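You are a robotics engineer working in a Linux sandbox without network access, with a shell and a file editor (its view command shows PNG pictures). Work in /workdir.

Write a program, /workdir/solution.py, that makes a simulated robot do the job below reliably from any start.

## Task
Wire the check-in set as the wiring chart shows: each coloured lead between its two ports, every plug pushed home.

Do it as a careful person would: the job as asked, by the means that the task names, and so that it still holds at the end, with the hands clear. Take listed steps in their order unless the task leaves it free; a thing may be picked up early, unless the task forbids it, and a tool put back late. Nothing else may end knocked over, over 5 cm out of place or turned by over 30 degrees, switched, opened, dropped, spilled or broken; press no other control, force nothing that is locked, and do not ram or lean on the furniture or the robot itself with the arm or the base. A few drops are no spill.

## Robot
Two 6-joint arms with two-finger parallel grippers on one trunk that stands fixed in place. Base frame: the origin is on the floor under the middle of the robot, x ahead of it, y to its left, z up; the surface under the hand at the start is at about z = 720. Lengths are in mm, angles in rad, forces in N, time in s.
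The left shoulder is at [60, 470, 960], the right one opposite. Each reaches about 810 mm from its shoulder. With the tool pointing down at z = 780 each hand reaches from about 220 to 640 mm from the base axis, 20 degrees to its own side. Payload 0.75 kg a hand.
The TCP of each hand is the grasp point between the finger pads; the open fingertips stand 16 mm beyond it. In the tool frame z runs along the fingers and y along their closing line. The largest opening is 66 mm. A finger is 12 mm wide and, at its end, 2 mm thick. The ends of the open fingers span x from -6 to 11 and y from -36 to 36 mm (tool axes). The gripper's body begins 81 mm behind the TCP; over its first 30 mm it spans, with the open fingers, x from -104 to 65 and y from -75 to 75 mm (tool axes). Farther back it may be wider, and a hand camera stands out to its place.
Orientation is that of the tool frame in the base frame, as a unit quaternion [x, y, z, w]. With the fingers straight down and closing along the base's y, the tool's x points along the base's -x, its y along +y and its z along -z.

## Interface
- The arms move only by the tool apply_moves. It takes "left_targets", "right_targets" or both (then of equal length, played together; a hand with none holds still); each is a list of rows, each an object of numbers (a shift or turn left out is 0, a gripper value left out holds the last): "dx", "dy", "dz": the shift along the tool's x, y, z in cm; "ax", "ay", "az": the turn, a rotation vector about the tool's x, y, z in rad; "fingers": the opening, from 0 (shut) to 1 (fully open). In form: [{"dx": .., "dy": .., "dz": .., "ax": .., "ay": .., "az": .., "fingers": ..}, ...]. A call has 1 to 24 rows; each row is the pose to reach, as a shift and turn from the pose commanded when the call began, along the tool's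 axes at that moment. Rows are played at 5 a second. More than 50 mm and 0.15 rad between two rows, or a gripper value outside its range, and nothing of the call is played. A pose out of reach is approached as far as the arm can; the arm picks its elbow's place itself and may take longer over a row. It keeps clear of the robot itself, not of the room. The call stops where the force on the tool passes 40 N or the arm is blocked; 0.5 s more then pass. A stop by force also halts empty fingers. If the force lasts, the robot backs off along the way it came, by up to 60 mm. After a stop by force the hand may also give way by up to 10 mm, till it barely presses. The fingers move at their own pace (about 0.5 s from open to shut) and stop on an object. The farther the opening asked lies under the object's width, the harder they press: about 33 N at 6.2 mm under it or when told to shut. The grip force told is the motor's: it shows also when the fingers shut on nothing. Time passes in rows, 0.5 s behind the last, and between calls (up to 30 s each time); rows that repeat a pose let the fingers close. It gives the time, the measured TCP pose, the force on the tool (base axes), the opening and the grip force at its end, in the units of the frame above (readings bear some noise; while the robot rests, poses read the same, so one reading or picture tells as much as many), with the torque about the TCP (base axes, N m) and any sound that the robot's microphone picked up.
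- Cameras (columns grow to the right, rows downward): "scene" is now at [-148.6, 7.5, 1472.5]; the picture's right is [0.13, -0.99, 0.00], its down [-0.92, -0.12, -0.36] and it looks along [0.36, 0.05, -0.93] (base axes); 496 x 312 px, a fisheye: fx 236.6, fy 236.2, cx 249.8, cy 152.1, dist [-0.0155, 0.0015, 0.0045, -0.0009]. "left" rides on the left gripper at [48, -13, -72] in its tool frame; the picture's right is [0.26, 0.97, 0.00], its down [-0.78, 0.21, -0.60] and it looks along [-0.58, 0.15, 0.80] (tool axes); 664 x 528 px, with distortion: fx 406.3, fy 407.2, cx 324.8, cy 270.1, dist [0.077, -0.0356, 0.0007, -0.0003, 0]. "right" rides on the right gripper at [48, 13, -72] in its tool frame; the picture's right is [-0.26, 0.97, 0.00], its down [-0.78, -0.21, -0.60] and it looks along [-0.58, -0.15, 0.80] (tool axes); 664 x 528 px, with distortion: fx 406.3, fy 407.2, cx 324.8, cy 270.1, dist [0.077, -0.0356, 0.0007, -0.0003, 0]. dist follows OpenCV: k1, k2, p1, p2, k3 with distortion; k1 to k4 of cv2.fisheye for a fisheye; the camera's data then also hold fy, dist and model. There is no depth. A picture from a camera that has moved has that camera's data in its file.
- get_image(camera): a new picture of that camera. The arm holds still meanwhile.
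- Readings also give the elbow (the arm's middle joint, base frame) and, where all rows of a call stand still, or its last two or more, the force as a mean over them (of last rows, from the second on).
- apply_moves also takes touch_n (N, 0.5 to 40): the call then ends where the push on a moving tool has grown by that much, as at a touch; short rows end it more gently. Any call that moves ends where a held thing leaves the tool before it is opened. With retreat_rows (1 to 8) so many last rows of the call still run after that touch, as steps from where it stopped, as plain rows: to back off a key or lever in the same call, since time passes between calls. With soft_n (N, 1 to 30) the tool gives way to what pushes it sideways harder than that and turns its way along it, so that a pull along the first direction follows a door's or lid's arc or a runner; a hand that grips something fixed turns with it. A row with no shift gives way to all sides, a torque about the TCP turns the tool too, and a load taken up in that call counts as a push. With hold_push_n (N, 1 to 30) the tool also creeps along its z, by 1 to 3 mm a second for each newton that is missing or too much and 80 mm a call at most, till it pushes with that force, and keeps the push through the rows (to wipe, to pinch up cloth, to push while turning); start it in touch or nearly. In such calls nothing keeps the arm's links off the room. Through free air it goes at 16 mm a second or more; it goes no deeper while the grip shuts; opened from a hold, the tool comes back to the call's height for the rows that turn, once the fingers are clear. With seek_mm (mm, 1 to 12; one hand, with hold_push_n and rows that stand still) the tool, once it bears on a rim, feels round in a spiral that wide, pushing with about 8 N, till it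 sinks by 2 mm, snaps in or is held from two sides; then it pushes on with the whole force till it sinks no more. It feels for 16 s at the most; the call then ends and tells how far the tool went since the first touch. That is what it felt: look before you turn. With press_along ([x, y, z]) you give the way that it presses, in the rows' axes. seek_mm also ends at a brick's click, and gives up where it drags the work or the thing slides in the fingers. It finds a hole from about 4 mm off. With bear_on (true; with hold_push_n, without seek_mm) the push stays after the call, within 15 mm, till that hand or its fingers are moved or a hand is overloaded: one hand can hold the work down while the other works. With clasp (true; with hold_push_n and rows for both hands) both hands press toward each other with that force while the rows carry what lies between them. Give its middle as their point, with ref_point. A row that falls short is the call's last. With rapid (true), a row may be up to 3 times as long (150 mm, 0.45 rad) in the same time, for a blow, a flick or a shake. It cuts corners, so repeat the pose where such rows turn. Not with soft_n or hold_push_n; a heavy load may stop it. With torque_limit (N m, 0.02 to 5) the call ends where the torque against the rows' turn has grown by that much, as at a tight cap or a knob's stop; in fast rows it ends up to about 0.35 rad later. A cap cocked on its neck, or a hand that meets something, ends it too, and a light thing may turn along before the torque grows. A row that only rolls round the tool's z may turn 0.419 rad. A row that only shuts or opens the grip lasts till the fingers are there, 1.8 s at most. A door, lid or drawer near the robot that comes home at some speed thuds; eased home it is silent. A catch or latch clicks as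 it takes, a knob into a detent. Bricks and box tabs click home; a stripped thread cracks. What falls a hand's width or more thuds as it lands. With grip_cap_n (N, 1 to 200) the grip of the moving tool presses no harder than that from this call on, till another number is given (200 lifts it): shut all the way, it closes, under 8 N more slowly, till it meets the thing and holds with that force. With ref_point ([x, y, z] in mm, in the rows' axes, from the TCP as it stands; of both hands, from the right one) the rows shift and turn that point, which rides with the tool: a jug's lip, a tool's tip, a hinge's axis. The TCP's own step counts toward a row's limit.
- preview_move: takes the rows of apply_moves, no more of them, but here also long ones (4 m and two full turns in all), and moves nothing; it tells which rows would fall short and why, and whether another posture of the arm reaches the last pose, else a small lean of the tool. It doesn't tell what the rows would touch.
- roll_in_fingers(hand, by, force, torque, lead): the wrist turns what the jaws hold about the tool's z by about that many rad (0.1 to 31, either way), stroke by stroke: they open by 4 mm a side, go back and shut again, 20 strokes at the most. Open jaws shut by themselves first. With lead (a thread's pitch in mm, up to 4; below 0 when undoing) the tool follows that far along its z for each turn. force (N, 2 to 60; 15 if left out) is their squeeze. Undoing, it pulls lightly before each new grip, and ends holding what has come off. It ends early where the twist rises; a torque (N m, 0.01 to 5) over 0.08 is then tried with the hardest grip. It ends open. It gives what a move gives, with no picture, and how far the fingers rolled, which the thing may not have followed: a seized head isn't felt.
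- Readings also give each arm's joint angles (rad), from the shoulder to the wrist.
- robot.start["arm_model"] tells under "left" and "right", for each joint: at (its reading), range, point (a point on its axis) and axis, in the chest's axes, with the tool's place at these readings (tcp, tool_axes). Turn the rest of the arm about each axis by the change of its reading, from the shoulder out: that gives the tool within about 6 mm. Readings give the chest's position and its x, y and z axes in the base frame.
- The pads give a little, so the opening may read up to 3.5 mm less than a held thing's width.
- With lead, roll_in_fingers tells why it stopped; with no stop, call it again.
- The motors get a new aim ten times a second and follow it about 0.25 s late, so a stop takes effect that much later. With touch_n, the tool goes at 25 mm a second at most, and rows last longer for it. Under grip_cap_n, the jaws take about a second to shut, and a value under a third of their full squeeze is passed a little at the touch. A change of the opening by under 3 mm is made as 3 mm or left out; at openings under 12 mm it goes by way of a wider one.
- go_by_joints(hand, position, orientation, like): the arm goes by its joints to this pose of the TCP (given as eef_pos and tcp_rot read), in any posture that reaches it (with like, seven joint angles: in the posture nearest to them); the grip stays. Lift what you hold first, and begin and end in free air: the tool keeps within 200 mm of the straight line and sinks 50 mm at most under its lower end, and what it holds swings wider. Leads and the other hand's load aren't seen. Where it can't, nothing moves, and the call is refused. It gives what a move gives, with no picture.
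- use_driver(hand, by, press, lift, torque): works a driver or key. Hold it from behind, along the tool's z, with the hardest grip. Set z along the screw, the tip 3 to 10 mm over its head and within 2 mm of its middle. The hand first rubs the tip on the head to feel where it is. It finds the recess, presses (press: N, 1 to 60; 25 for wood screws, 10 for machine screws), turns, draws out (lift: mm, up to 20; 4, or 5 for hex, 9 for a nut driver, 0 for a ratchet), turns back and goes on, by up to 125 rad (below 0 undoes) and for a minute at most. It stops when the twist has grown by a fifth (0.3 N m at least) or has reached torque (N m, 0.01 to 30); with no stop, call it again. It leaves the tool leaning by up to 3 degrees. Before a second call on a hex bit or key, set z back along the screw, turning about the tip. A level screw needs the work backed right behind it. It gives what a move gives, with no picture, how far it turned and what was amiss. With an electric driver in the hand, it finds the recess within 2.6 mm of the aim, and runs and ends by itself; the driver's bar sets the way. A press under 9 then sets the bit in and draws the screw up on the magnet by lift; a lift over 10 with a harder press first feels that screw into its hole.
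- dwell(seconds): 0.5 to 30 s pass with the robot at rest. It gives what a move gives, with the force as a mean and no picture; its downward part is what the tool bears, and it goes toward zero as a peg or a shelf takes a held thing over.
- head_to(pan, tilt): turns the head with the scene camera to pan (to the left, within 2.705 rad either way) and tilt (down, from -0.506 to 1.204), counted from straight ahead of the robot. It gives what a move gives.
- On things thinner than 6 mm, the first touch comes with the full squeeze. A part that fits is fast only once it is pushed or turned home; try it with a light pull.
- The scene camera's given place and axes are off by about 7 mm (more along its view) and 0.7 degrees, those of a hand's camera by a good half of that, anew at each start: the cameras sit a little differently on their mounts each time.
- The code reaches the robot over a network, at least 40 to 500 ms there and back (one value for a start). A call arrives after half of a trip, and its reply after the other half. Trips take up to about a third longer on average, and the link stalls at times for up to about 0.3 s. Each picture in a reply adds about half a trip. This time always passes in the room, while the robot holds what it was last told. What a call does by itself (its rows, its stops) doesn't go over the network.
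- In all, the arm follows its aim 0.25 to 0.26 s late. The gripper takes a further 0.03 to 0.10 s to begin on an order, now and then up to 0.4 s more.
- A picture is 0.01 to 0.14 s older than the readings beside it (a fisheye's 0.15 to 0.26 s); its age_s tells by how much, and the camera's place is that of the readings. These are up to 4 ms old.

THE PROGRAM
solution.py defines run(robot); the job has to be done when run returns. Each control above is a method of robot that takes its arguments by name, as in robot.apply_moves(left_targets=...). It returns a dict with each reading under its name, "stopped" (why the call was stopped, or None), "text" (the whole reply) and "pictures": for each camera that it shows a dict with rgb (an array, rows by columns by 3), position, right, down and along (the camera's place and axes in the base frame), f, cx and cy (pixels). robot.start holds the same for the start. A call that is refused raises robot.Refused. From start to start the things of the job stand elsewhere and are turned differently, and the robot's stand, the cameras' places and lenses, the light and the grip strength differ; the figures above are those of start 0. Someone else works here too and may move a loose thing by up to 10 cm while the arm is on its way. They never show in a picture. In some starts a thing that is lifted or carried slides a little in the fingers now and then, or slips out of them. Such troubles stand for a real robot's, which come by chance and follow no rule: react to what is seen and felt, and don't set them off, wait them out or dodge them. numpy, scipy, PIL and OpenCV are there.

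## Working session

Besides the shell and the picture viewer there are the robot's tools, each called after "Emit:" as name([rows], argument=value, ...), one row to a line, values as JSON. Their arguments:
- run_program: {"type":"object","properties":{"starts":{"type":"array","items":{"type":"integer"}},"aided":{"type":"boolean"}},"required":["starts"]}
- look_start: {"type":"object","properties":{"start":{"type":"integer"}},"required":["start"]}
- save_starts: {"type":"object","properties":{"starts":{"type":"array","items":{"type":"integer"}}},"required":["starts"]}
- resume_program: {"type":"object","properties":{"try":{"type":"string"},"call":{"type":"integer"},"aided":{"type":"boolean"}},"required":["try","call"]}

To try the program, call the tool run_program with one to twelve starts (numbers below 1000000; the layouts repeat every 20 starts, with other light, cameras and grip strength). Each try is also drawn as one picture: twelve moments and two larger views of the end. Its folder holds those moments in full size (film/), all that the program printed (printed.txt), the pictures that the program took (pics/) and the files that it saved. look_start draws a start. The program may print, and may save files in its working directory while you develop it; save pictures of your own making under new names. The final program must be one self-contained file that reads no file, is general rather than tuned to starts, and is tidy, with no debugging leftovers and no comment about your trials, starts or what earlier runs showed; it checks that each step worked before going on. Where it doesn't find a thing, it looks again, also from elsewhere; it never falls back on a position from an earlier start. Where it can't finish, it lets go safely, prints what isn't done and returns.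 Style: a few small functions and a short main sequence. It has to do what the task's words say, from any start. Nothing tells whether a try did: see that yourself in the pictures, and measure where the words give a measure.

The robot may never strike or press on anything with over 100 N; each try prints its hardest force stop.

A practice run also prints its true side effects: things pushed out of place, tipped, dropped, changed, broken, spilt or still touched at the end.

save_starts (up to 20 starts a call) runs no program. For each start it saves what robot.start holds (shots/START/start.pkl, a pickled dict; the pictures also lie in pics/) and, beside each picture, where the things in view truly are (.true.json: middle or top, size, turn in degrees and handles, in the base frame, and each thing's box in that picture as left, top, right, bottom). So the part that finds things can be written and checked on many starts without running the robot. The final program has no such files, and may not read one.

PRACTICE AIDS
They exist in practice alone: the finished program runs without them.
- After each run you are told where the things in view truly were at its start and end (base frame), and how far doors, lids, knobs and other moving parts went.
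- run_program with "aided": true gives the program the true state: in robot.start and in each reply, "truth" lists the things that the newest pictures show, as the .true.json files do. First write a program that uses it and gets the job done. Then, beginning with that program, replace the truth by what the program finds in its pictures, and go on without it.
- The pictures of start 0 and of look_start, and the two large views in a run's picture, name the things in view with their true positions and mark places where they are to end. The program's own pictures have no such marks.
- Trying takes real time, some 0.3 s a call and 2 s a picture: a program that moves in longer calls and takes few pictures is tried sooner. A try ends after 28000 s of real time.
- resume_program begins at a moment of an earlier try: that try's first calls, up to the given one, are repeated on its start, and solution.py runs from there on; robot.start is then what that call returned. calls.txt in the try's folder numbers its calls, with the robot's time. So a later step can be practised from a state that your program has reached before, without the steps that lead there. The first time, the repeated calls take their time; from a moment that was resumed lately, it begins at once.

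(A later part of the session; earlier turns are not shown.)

```bash
cd /workdir && ls src dev && wc -l src/* && cat src/i_job.py
```

```text
dev:
ba0.py
ba1.py
ba2.py
ba3.py
ba4.py
base0.py
build.py
col.py
col2.py
common.py
crop.py
det0.py
e1.py
e2.py
e3.py
e4.py
e5.py
e6.py
e7.py
ed.py
err.py
fing.py
fing2.py
fing3.py
fk.py
geo.py
hys.py
ins.py
kin0.py
kp.py
kp2.py
lib.py
log.py
mont.py
mont2.py
mont3.py
mosaic.py
plan.py
push.py
rect.py
replay.py
res.sh
resume.py
rig.py
show.py
t1.py
t10.py
t11.py
t12.py
t13.py
t14.py
t15.py
t16.py
t17.py
t18.py
t19.py
t2.py
t20.py
t21.py
t22.py
t23.py
t24.py
t25.py
t26.py
t27.py
t28.py
t29.py
t3.py
t30.py
t31.py
t32.py
t33.py
t34.py
t35.py
t36.py
t37.py
t4.py
t5.py
t6.py
t7.py
t8.py
t9.py
top.py
top0.py
tr.py
tru.py
v.py
vcalls.py
vlog.py
vm.py
vv.py
x1.py

src:
a_head.py
b_geom.py
c_view.py
d_models.py
e_arm.py
f_plug.py
g_hand.py
h_hold.py
i_job.py
   48 src/a_head.py
   48 src/b_geom.py
  121 src/c_view.py
   74 src/d_models.py
  134 src/e_arm.py
  280 src/f_plug.py
  165 src/g_hand.py
  370 src/h_hold.py
  234 src/i_job.py
 1474 total


# ---------------------------------------------------------------- the job

PITCHES = np.radians([30, 25, 35, 20, 16])  # how far the hand may lean back over a plug that it pushes
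UPRIGHT = np.radians([8, 0])  # leans that only serve to move a plug on the table
VIEWS = ((-170, 120, 10), (-205, 180, -10), (-130, 120, -5))  # x, z and lean of the hand in a search
SNAPPED, UNSURE = 5.0, 0.8  # mm by which a plug may seem to stand out, if it was heard to go home or not
Way = namedtuple("Way", "direct merit arm pitch")
Step = namedtuple("Step", "cost plug port direct")


def find_set(arm):
    """Calibrate an arm's camera, and find the ports with it."""
    y = 50 if arm.side == "left" else -120
    for shift, height, pitch in ((0, 0, 0), (50, 30, 0.2), (-50, -20, -0.2), (100, 0, 0.1)):
        arm.go((340, y + shift, 830 + height), pitch, opening=66)
        arm.calibrate()
        if arm.agreement > 0.8:
            break
    for shift, height, pitch in ((0, 0, 0.35), (60, 30, 0.25), (-60, -20, 0.45), (120, 20, 0.35), (-120, 20, 0.35)):
        arm.go((330, y + shift, 860 + height), pitch)
        if arm.agreement > 0.55 and arm.tracker.acquire(arm.picture().without(arm.fingers()), arm.angles):
            return True
    return False


def threat(plug, port):
    """How near the lead from a port will hang to a lying plug: from 0 to 1, which is right over it."""
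    y, far = (PORTS[name].y for name in (port, mate(port)))
    angle = np.linspace(0, 1.57, 40)
    course = np.c_[-150 * np.sin(angle) - 30, (y + far + (y - far) * np.cos(angle) ** 0.6) / 2]
    return max(0.0, 1 - np.linalg.norm(course - middle(plug)[:2], axis=1).min() / 40)


def mate(port):
    return next(other for other in CHART[LEADS[port]] if other != port)


class Job:
    def __init__(self, robot):
        self.arms = Arm(robot, "left"), Arm(robot, "right")
        self.active = None
        self.seated, self.tries, self.misses, self.over = set(), Counter(), Counter(), Counter()
        self.plugs, self.sketches, self.dice = [], [], np.random.default_rng(0)
        for arm in self.arms:
            arm.park()

    def use(self, arm):
        """Give an arm the room in front of the set."""
        if self.active not in (None, arm):
            self.active.park()
        self.active = arm
        return arm

    def arm_for(self, tool):
        return self.use(max(self.arms, key=lambda arm: min(arm.ease(tool), 0.05) + 0.03 * (arm is self.active)))

    def open_ports(self):
        return [port for port in LEADS if port not in self.seated]

    def search(self):
        """Find the loose plugs, and which lead lies over which. Where some are missing, look again from elsewhere."""
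        ports, found, self.sketches = self.open_ports(), [], []
        sway = 37 * sum(self.tries.values()) % 60 - 30
        for round_, (x, z, lean) in enumerate(VIEWS):
            places = [y for y in np.arange(-380, 400, 110) + sway + 45 * round_
                      if y < 385 and (round_ or any(abs(y - PORTS[port].y) < 140 for port in ports))]
            for y in places[::-1] if self.active is self.arms[0] else places:
                tool = hand_pose((x, y, z), 0, np.radians(lean))
                arm = self.arm_for(tool)
                arm.move(tool, opening=66, pace=35)
                table = look_at_table(arm, self.seated)
                self.sketches.append(Sketch(table))
                self.over.update(table.crossings())
                found += table.plugs(ports)
            self.plugs = distinct(found)
            self.plugs = [plug for plug, _ in self.pairs()]
            if len(self.plugs) == len(ports) and (round_ or self.tries):
                break

    def pairs(self):
        """The loose plugs, each with the port that it goes to."""
        pairs = []
        for colour, kind in {plug[:2] for plug in self.plugs}:
            ports = [port for port in self.open_ports() if (LEADS[port], PORTS[port].kind) == (colour, kind)]
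            plugs = [plug for plug in self.plugs if plug[:2] == (colour, kind)][:len(ports)]
            ways = [[(middle(plug)[1] - PORTS[port].y) ** 2 for port in ports] for plug in plugs]
            pairs += [(plugs[a], ports[b]) for a, b in zip(*linear_sum_assignment(ways))]
        return pairs

    def hurdles(self, plug, port):
        """How many loose plugs lie on a plug's way whose cords it would get wound round: its lead's
        other one, and those of leads that lie on top of it."""
        low, high = sorted((middle(plug)[1], PORTS[port].y))
        return sum(other.colour == plug.colour or self.over[other.colour, plug.colour] > self.over[plug.colour, other.colour]
                   for other in self.plugs if other is not plug and low < middle(other)[1] < high)

    def ways(self, plug, port):
        """Each arm and lean with which a plug can be taken, the best first: those that also reach the port."""
        ways = []
        for arm, pitch in product(self.arms, np.r_[PITCHES, UPRIGHT]):
            grasp = grasp_pose(plug, pitch)
            ease = arm.ease(grasp) if clear(grasp, plug.kind.width + 12, self.seated) else -1
            if ease > 0:
                at_port = arm.ease(port_pose(port) @ inverse(plug.pose) @ grasp) if pitch in PITCHES else -1
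                merit = min(ease, 0.15) + np.clip(at_port, 0, 0.15) - abs(pitch - PITCHES[0]) / 6
                ways.append(Way(at_port > 0, merit, arm, pitch))
        return sorted(ways, key=lambda way: way[:2], reverse=True)

    def steps(self, plug, port):
        """What can be done with a plug: put it into its port, or else lay it in a better place. Those steps
        are cheapest that tangle nothing, that hang no cord over a loose plug, and that finish a lead."""
        covers = sum(threat(other, port) for other in self.plugs if other is not plug)
        at_risk = max((threat(plug, other) for other in self.open_ports() if other != port), default=0)
        cost = 200 * self.hurdles(plug, port) + 25 * self.tries[port] - 25 * at_risk - 35 * (mate(port) in self.seated)
        direct = any(way.direct for way in self.ways(plug, port))
        yield Step(cost + (100 * covers if direct else 50 * covers + 15), plug, port, direct)
        if not self.tries[port]:
            yield Step(cost + 180 - 100 * at_risk, plug, port, False)

    def others(self, plug):
        """Balls that fill the other plugs near this one, and their cords."""
        near = [other for other in self.plugs + seated_plugs(self.seated)
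                if other is not plug and abs(other.pose[1, 3] - plug.pose[1, 3]) < 200]
        return np.concatenate([np.zeros((0, 4)), *map(spine, near), *(course(other, self.sketches) for other in near)])

    def take(self, plug, port):
        """Pick a plug up in the best way that has room. If there is none, or that has failed twice,
        draw it elsewhere. Gives the hold or None, and whether the hand can reach the port with it."""
        others = self.others(plug)
        for direct, _, arm, pitch in self.ways(plug, port) if self.misses[port] < 2 else ():
            landing = choose_landing(arm, plug, others, pitch, self.seated)
            if landing:
                hold = pick_up(self.use(arm), plug, landing, pitch, self.seated)
                self.misses[port] += not hold
                return hold, direct
        self.misses[port] = 0
        self.draw_out(plug, port, others)
        return None, False

    def draw_out(self, plug, port, others):
        """Draw a plug by its cord, away from the boxes and to where it has room."""
        back = np.clip(-75 - plug.pose[0, 3], -60, 20)
        shift = max((np.array([back, side, 0]) for side in (-30, 0, 30) if side or back < -25),
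                    key=lambda way: room(plug._replace(pose=pose(way) @ plug.pose), others)
                    - abs(plug.pose[1, 3] + way[1] - PORTS[port].y) / 30)
        line, options = course(plug, self.sketches)[2:20, :3], []
        for count, (ahead, spot, behind) in enumerate(zip(line, line[1:], line[2:])):
            piece = plug._replace(kind=CORD, pose=pose((*spot[:2], CORD.height / 2), (0, 0, heading(ahead - behind))))
            cost = count / 4 + self.dice.uniform(0, self.tries[port] - 1)  # so that no two tries are alike
            options += [(cost + drawback - room(piece, others, landing), piece, landing)
                        for landing, drawback in landings(CORD) if not landing.along]
        for (_, piece, landing), pitch, arm in product(sorted(options, key=lambda entry: entry[0]), (0.5, 0.3, 0.1), self.arms):
            tool = grasp_pose(piece, pitch)
            if can_land(arm, piece, landing, pitch, self.seated) and min(arm.ease(tool), arm.ease(pose(shift) @ tool)) > 0:
                return drag(self.use(arm), piece, landing, pitch, shift, self.seated)

    def free_spot(self, hold, plug, port):
        """A place on the table away from the leads, from which a plug can be taken straight to its port."""
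        taken, corner = np.max([sketch.taken for sketch in self.sketches], axis=0), Table.GRID[0, 0, :2]
        ends = apply(plug.pose, [(0, 0, 0), (-90, 0, 0)])[:, :2] - corner
        cv2.line(taken, *np.int32(ends[:, ::-1]).tolist(), 0, 28)
        free, spots = depth_in(1 - taken), []
        for x, y, yaw in product(range(-105, -40, 15), range(-110, 111, 10), (0, -0.4, 0.4)):
            laid = plug._replace(pose=pose((x, PORTS[port].y + y, plug.kind.height / 2), (0, 0, yaw)))
            row, column = np.int32(middle(laid)[:2] - corner)
            space = min(free[row - 15:row + 15, column].min(), 25)
            at_risk = max(threat(laid, other) for other in LEADS if other != port)
            spots.append((0.15 * abs(y) - 0.1 * x + 10 * abs(yaw) - space + 40 * at_risk, laid))
        for _, laid in sorted(spots, key=lambda entry: entry[0]):
            tool = hold.tool_for(laid.pose)
            if (clear(tool, plug.kind.width + 14, self.seated) and hold.arm.ease(tool) > 0
                    and any(way.direct for way in self.ways(laid, port))):
                return laid.pose
        return plug.pose

    def review(self, arm, port, slack):
        """Look whether a port's plug is home. If it hangs out by more than slack, take it anew and push."""
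        self.seated.discard(port)
        for _ in range(4):
            plug = look_at_port(arm, port, self.seated, slack)
            if plug is None:
                return
            if plug.pose[0, 3] > -slack:
                self.seated.add(port)
                return
            pitch = max(PITCHES, key=lambda lean: min(arm.ease(grasp_pose(plug, lean)), 0.03))
            hold = take_in_port(arm, plug, port, pitch, self.seated)
            if hold:
                slack = SNAPPED if hold.push_home() else slack + 0.3

    def review_all(self, ports, slack):
        for port in sorted(ports, key=lambda port: PORTS[port].y, reverse=self.active is self.arms[0]):
            self.review(self.arm_for(before_port(port)), port, slack)

    def advance(self):
        """Seat one more plug, or make way for one."""
        self.search()
        steps = [step for pair in self.pairs() for step in self.steps(*pair)]
        if not steps:
            self.tries[None] += 3
            self.review_all(self.open_ports(), UNSURE)
            return
        _, plug, port, direct = min(steps, key=lambda step: step.cost)
        self.tries[port] += 1
        hold, reaches = self.take(plug, port)
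        if hold and direct and reaches and hold.insert(port):
            self.review(hold.arm, port, SNAPPED if hold.push_home() else UNSURE)
        elif hold:
            hold.put_down(self.free_spot(hold, plug, port))

    def recheck(self):
        """Look at the seated plugs again, after one was heard to come out and when all seem to be in."""
        if any(arm.popped for arm in self.arms):
            for arm in self.arms:
                arm.popped = False
            self.review_all(self.seated, UNSURE)
        if not self.open_ports():
            self.review_all(LEADS, SNAPPED)


def run(robot):
    job = Job(robot)
    try:
        if all(find_set(job.use(arm)) for arm in job.arms):
            while job.open_ports() and sum(job.tries.values()) < 30:
                job.advance()
                job.recheck()
    except robot.Refused as refusal:
        print(f"Stopped, as a move was refused: {refusal}")
        let_go(job.active, USB_A)
    job.use(None)
    print(f"Not plugged in: {', '.join(job.open_ports())}" if job.open_ports() else "All leads are plugged in.")
```

```bash
cd /workdir && cat src/a_head.py src/f_plug.py
```

```text
"""Wire the check-in set: plug each coloured lead into the two ports that the chart gives it.

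All poses are 4x4 matrices in the frame of the set: x runs into the boxes from their port
faces, y to the left from the computer's middle port, z up from the table. Lengths are in mm.
"""
import copy
from collections import Counter, namedtuple
from itertools import combinations, product

import cv2
import numpy as np
from scipy.ndimage import map_coordinates
from scipy.optimize import linear_sum_assignment
from scipy.spatial.transform import Rotation

Kind = namedtuple("Kind", "width height length nose_width nose_height nose_length")
USB_C = Kind(14.0, 11.0, 26.0, 8.4, 2.6, 6.0)
USB_A = Kind(16.9, 11.0, 27.8, 12.0, 4.5, 8.0)
LAN = Kind(15.9, 15.0, 25.8, 11.7, 8.0, 12.0)
DC = Kind(12.9, 12.0, 27.8, 5.5, 5.5, 8.0)
Port = namedtuple("Port", "y kind")
PORTS = {
    "PRINTER": Port(288.5, USB_C),
    "KEY WRITER": Port(178.1, USB_C),
    "USB 1": Port(92.0, USB_A),
    "USB 2": Port(46.0, USB_A),
    "LAN 1": Port(0.0, LAN),
    "LAN 2": Port(-46.0, LAN),
    "DC IN": Port(-92.0, DC),
    "DOOR LOCKS": Port(-190.0, LAN),
    "POWER": Port(-304.0, DC),
}
CHART = {
    "green": ("USB 1", "PRINTER"),
    "orange": ("USB 2", "KEY WRITER"),
    "blue": ("LAN 2", "DOOR LOCKS"),
    "red": ("DC IN", "POWER"),
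}
LEADS = {port: colour for colour, ports in CHART.items() for port in ports}
PORT_Z = 41.0
BEZEL = (26.3, 22.3)
HOLE_PLAY = 1.0
BOX_SIDES = ((361.5, 1, 42), (235.8, -1, 22), (-260.6, 1, 22), (-359.6, -1, 42))  # y, way it faces, height
BLUE_BOX = ((-2, -255, 10), (90, -128, 72))
TABLE_Z = 720.0

STICKING = np.array([5.5, 15, 9, 3, 3.5, 5]) / 1000  # rad that each joint's aim runs ahead before it follows
STIFFNESS = np.array([80, 240, 250, 52, 130, 30]) * 1000.0  # N mm per rad, of each joint

# ---------------------------------------------------------------- the plugs
# A plug's frame lies in the middle of its body's front face, with x along the nose.

ROUNDING = 1.9
BOOT = (3.95, 2.75, 9.0)  # radius at the body, radius at the cord, length
TINTS = {"green": (-0.7, 1, -0.3), "orange": (1, -0.9, -0.3), "blue": (-0.7, -0.3, 1), "red": (1, -1.1, 0)}
LYING = (4, 4, 0.6, 0.02, 0.03, 0.15)  # how far a plug on the table may be off a guess
FLAGS = {"green": 1, "blue": 2, "orange": 4, "red": 4}  # bits of a colour map; orange and red look alike
CORD = Kind(5.4, 5.4, 15.5, 0, 0, 0)  # a piece of cord, to be gripped like a plug
SAG = 0.22  # how steeply a cord sinks from its plug to the table
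ROOMY = 5.0  # mm between the fingers and other leads that are ample
Plug = namedtuple("Plug", "colour kind pose quality")


def box_corners(low, high):
    return np.array([(x, y, z) for x in (low[0], high[0]) for y in (low[1], high[1]) for z in (low[2], high[2])])


def body_corners(kind, inset=0.0):
    half = np.array([0, kind.width, kind.height]) / 2
    return box_corners(-half - (kind.length, 0, 0) + inset, half - inset)


def boot_points(kind, extra=0.0):
    angle = np.linspace(0, 2 * np.pi, 10, endpoint=False)
    return np.array([(-kind.length - back, radius * np.cos(a), radius * np.sin(a))
                     for back, radius in ((0, BOOT[0]), (BOOT[2] + extra, BOOT[1])) for a in angle])


def plug_bodies(kind, in_camera, cord=8.0):
    """A plug's body, nose and boot with a piece of the cord, in the camera's frame."""
    half = np.array([0, kind.nose_width, kind.nose_height]) / 2
    nose = box_corners(-half, half + (kind.nose_length, 0, 0))
    return [apply(in_camera, part) for part in (body_corners(kind), nose, boot_points(kind, cord))]


def outline(kind, in_camera):
    """Edge samples round the plug's body and along its boot, as the camera sees them."""
    corners = apply(in_camera, body_corners(kind, ROUNDING))
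    flat = (corners[:, :2] / corners[:, 2:]).astype(np.float32)
    ring = corners[cv2.convexHull(flat, returnPoints=False)[:, 0]]
    strokes = []
    for a, b in zip(ring, np.roll(ring, -1, axis=0)):
        out = -ROUNDING * unit(np.cross(a, b))
        strokes.append(stroke(a + out, b + out, int(np.clip(np.linalg.norm(np.cross(b - a, unit(a))), 5, 14)), 0.05))
    body = np.concatenate(strokes)
    boot = apply(in_camera, boot_points(kind, 6) * [1, 1.3, 1.3])
    shade = cv2.convexHull((boot[:, :2] / boot[:, 2:]).astype(np.float32))
    strokes = [body[[cv2.pointPolygonTest(shade, tuple(p[:2] / p[2]), False) < 0 for p in body[:, 0]]]]
    root, end = apply(in_camera, [(-kind.length, 0, 0), (-kind.length - BOOT[2], 0, 0)])
    across = unit(np.cross(root, end))
    sides = np.concatenate([stroke(root - BOOT[0] * across, end - BOOT[1] * across, 6),
                            stroke(end + BOOT[1] * across, root + BOOT[0] * across, 6)])
    full = apply(in_camera, body_corners(kind))
    shade = cv2.convexHull((full[:, :2] / full[:, 2:]).astype(np.float32))
    strokes.append(sides[[cv2.pointPolygonTest(shade, tuple(p[:2] / p[2]), False) < 0 for p in sides[:, 0]]])
    return apply(inverse(in_camera), np.concatenate(strokes))


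def tint(view, colour):
    return view.rgb @ np.float32(TINTS[colour])


def fit_plug(view, colour, kind, in_camera, spread, reach):
    """Fit a plug's outline near a pose in the camera's frame; spread is how far it may be off."""
    field, prior = tint(view, colour), np.diag(np.square(spread))

    def place(step):
        return nudged(in_camera, step)

    edges = outline(kind, in_camera)
    shift = best_shift(view, field, apply(in_camera, edges), reach, 8)
    start = step_for_shift(view, place, edges[:, 0], shift, prior)
    return fit_edges(view, field, place, lambda matrix: outline(kind, matrix), prior, (10, 6, 4, 2), 3, start)


def closed(mask, size):
    return cv2.morphologyEx(mask, cv2.MORPH_CLOSE, np.ones((size, size)))


def grown(mask, size):
    return cv2.dilate(mask, np.ones((size, size)))


def depth_in(mask):
    return cv2.distanceTransform(mask, cv2.DIST_L2, 5)


def pieces(mask, least):
    """The connected parts of a mask that have at least so many pixels."""
    _, labels, stats, _ = cv2.connectedComponentsWithStats(mask)
    return [labels == label for label in np.flatnonzero(stats[:, cv2.CC_STAT_AREA] >= least) if label]


class Table:
    """What one picture shows of the leads on the table in front of the board."""

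    GRID = np.stack([*np.mgrid[-300:-2, -520:480], np.full((298, 1000), 6)], axis=-1).astype(float)

    def __init__(self, view, camera):
        self.view, self.to_camera = view, inverse(camera)
        self.pixels = view.project(apply(self.to_camera, self.GRID)).astype(np.float32)
        shown = self.from_above(view.clear) > 0
        grey = np.median(self.from_above(view.rgb)[shown][::10], axis=0) if shown.sum() > 500 else np.ones(3)
        self.rgb = cv2.GaussianBlur(view.rgb, (0, 0), 1.0) * np.float32(grey.mean() / grey)
        red, green, blue = np.moveaxis(self.rgb / (self.rgb.max(axis=2, keepdims=True) + 40), 2, 0)
        blue_box = view.cover([apply(self.to_camera, box_corners(*BLUE_BOX))], 2)
        self.masks = {"green": view.clear * (green - red - 2 * np.maximum(blue - green, 0) > 0.12),
                      "blue": view.clear * (blue - np.maximum(red, green) > 0.2) * (1 - blue_box),
                      "orange": view.clear * (red - green - abs(green - blue) > 0.075)}
        self.leads = sum(FLAGS[colour] * mask for colour, mask in self.masks.items())
        self.views = {}
        for colour in self.masks:
            others = grown(cv2.medianBlur(np.sign(self.leads & (7 - FLAGS[colour])), 3), 5)
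            self.views[FLAGS[colour]] = view.hiding(others | blue_box * (colour == "blue"))

    def from_above(self, image):
        return cv2.remap(image, self.pixels, None, cv2.INTER_NEAREST)

    def shade(self, colour, pixels):
        """The true colour of some pixels of a mask; only their hue tells red from orange."""
        if colour != "orange" or not len(pixels):
            return colour
        hue, saturation, _ = cv2.cvtColor(pixels[None], cv2.COLOR_RGB2HSV)[0].T
        return "red" if np.median((hue[saturation >= np.median(saturation)] + 60) % 360) < 64.5 else colour

    def crossings(self):
        """The colours of the upper and the lower cord wherever two cross: the lower one shows in two pieces."""
        masks = {colour: self.from_above(mask) for colour, mask in self.masks.items()}
        rgb, shown = self.from_above(self.rgb), self.from_above(self.view.clear)
        for pair in combinations(masks, 2):
            for zone in pieces(grown(grown(masks[pair[0]], 4) * grown(masks[pair[1]], 4), 13), 1):
                parts = {self.shade(colour, rgb[zone & (masks[colour] > 0)]): len(pieces(masks[colour] * zone, 8))
                         for colour in pair}
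                if shown[zone].all() and sorted(parts.values()) == [1, 2]:
                    yield tuple(sorted(parts, key=parts.get))

    def plugs(self, ports):
        """The plugs in view that belong in any of these ports."""
        found = []
        for colour, mask in self.masks.items():
            thick = depth_in(closed(self.from_above(mask), 9) * closed(np.sign(self.from_above(self.leads)), 3))
            for _ in range(12):
                _, radius, _, (column, row) = cv2.minMaxLoc(thick)
                if radius < 4.8:
                    break
                cv2.circle(thick, (column, row), 16, 0, -1)
                found += self.plugs_at(colour, self.GRID[row, column], ports)
        return distinct(plug for plug in found if plug.quality > 0.48 and plug.pose[0, 3] < 0)

    def rough_pose(self, colour, spot):
        """The pose near this spot at which a plug's outline and cord best follow the colour's mask."""
        kind, tries = LAN if colour == "blue" else USB_A, []
        view, mask = self.views[FLAGS[colour]], self.masks[colour]
        scale = view.scale(apply(self.to_camera, spot))
        grid = scale * np.mgrid[-8:9, -8:9].reshape(2, -1).T[:, None]
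        axis = [(x, 0, 0) for gap in (15, 18, 21) for x in (-kind.length - gap, gap)]
        for yaw in np.arange(-12, 12) * np.pi / 12:
            guess = self.to_camera @ pose((*spot[:2], kind.height / 2), (0, 0, yaw)) @ pose((kind.length / 2, 0, 0))
            pixels, normals = view.normals(apply(guess, outline(kind, guess)))
            inside, outside = (pixels + grid + way * scale * normals for way in (2.2, -2.0))
            shown = sample(view.clear, inside, 0) * sample(view.clear, outside, 0)
            score = np.where(shown, sample(mask, inside, 0) > sample(mask, outside, 0), 0.4).mean(axis=1)
            score += sample(mask, view.project(apply(guess, axis)) + grid, 0) @ np.tile((0.04, -0.04), 3)
            tries.append((score.max(), grid[score.argmax(), 0], guess))
        _, shift, guess = max(tries, key=lambda entry: entry[0])
        return nudged(guess, step_for_shift(view, lambda step: nudged(guess, step), [(-kind.length / 2, 0, 0)],
                                            shift, np.diag([99.0, 99, 0, 0, 0, 0])))

    def plugs_at(self, colour, spot, ports):
        """A fit at this spot for each kind of plug that it may be."""
        view, guess, plugs = self.views[FLAGS[colour]], self.rough_pose(colour, spot), []
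        body = view.cover([apply(guess, body_corners(DC, 2))], 0) * self.masks[colour]
        colour = self.shade(colour, self.rgb[body > 0])
        kinds = {PORTS[port].kind for port in ports if LEADS[port] == colour}
        for kind, back in product(kinds, (0, 7)):  # a shiny nose may look like a part of the body
            start = guess @ pose((-back, 0, 0))
            fit = fit_plug(view, colour, kind, start, LYING, 3)
            quality = fit.matched.mean() / (0.5 + 0.5 * fit.seen.mean())
            plugs.append(Plug(colour, kind, inverse(self.to_camera) @ nudged(start, fit.step), quality))
        return plugs


class Sketch:
    """The little that is kept of a picture of the table: where the cords of each colour lie."""

    def __init__(self, table):
        self.view, self.to_camera = copy.copy(table.view), table.to_camera
        self.view.rgb = None
        self.taken = np.sign(table.from_above(table.leads))
        self.clear = {flag: view.clear for flag, view in table.views.items()}
        self.distances = {FLAGS[colour]: np.int8(4 * np.clip(depth_in(1 - mask) - depth_in(mask), -31, 31))
                          for colour, mask in table.masks.items()}  # in quarters of a pixel

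    def misfit(self, colour, points):
        """How badly each point fits the middle of a cord of this colour."""
        in_camera = apply(self.to_camera, points)
        pixels = self.view.project(in_camera)
        off = sample(self.distances[FLAGS[colour]], pixels) / 4 / self.view.scale(in_camera) + CORD.width / 2
        unseen = 8 + 8 * sample(self.view.clear, pixels, 0)  # more behind another lead than out of view
        return np.where(sample(self.clear[FLAGS[colour]], pixels, 0), np.minimum(off ** 2, 20), unseen)


def distinct(plugs):
    """The best fit of each plug."""
    kept = []
    for plug in sorted(plugs, key=lambda plug: -plug.quality):
        if all(np.linalg.norm(middle(plug) - middle(other)) > (24 if other.colour == plug.colour else 12) for other in kept):
            kept.append(plug)
    return kept


def middle(plug):
    return apply(plug.pose, (-plug.kind.length / 2, 0, 0))


def heading(way):
    return np.arctan2(way[1], way[0])


def footing(plug):
    """A level frame on the table under a plug's face."""
    return pose((*plug.pose[:2, 3], 0), (0, 0, heading(plug.pose[:, 0])))


def spine(plug):
    """Balls that fill a plug and its boot, each as its middle and its radius."""
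    along = np.arange(plug.kind.nose_length, -plug.kind.length - BOOT[2] - 3, -3)
    radii = np.where((-plug.kind.length + 3 < along) & (along < -3), plug.kind.width / 2 + 1, BOOT[0])
    return np.c_[apply(plug.pose, np.outer(along, (1, 0, 0))), radii]


def course(plug, sketches):
    """Balls along a plug's half of its cord: the smoothest line that keeps to its colour in the pictures."""
    lines = apply(plug.pose, [[(-plug.kind.length - BOOT[2], 0, 0)]])
    yaws, costs = np.array([heading(plug.pose[:, 0])]), np.zeros(1)
    for _ in range(32):
        parents, turns = np.mgrid[:len(lines), -5:6].reshape(2, -1)
        yaws = yaws[parents] + 0.06 * turns
        points = lines[parents, -1] - 6 * np.c_[np.cos(yaws), np.sin(yaws), np.full(len(yaws), SAG)]
        points[:, 2] = np.maximum(points[:, 2], CORD.width / 2)
        costs = costs[parents] + 0.6 * turns ** 2 + sum(sketch.misfit(plug.colour, points) for sketch in sketches)
        order = costs.argsort()
        firsts = np.unique(np.c_[points / 1.5, yaws / 0.12][order].round(), axis=0, return_index=True)[1]
        kept = order[np.sort(firsts)[:120]]
        lines, yaws, costs = np.concatenate([lines[parents[kept]], points[kept, None]], axis=1), yaws[kept], costs[kept]
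    return np.c_[lines[0], np.full(lines.shape[1], CORD.width / 2)]


Landing = namedtuple("Landing", "along across height opening")


def landings(kind):
    """Where the fingertips may come down, measured from the grasp, each with its drawback in mm of room:
    astride the plug, astride its cord, shut before its nose, or shut just above it."""
    for along, play in product(range(-16, 37, 4), (16, 9)):
        yield Landing(along, 0, 0, kind.width + play), 0.05 * abs(along) + 0.7 * (along < 0) + 0.8 * (play < 16)
    for along in range(-42, -23, 6):
        yield Landing(along, 0, 0, 14), 3.2
    for across in range(-24, 25, 6):
        yield Landing(kind.length + kind.nose_length + 3, across, 0, 0), 2.4 + 0.03 * abs(across)
    for along, across in product((-12, -6, 0, 6), range(-12, 13, 4)):
        yield Landing(along, across, max(kind.height + 1, 12), 0), 3.6 + 0.03 * np.hypot(along, across)


def gap(balls, kind, landing, slide=0.0):
    """How far these balls keep from the fingertips and the space between them, which slide so far back."""
    middle_x = 15.5 - kind.length + landing.along - slide / 2
    gaps = abs(balls[:, :2] - (middle_x, landing.across)) - (6 + abs(slide) / 2, landing.opening / 2 + 2)
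    return (np.linalg.norm(np.maximum(gaps, 0), axis=1) - balls[:, 3]).min(initial=ROOMY)


def room(plug, others, landing=Landing(0, 0, 0, 30)):
    """How far other leads keep from the fingertips on their way down, and then along the table to the grasp."""
    balls = np.c_[apply(inverse(footing(plug)), others[:, :3]), others[:, 3]]
    tops, bottoms = balls[:, 2] + balls[:, 3], balls[:, 2] - balls[:, 3]
    opened = Landing(landing.along, 0, 0, plug.kind.width + 6)
    return min(gap(balls[tops > landing.height - 1], plug.kind, landing),
               gap(balls[bottoms < landing.height + 5], plug.kind, opened, landing.along))
```

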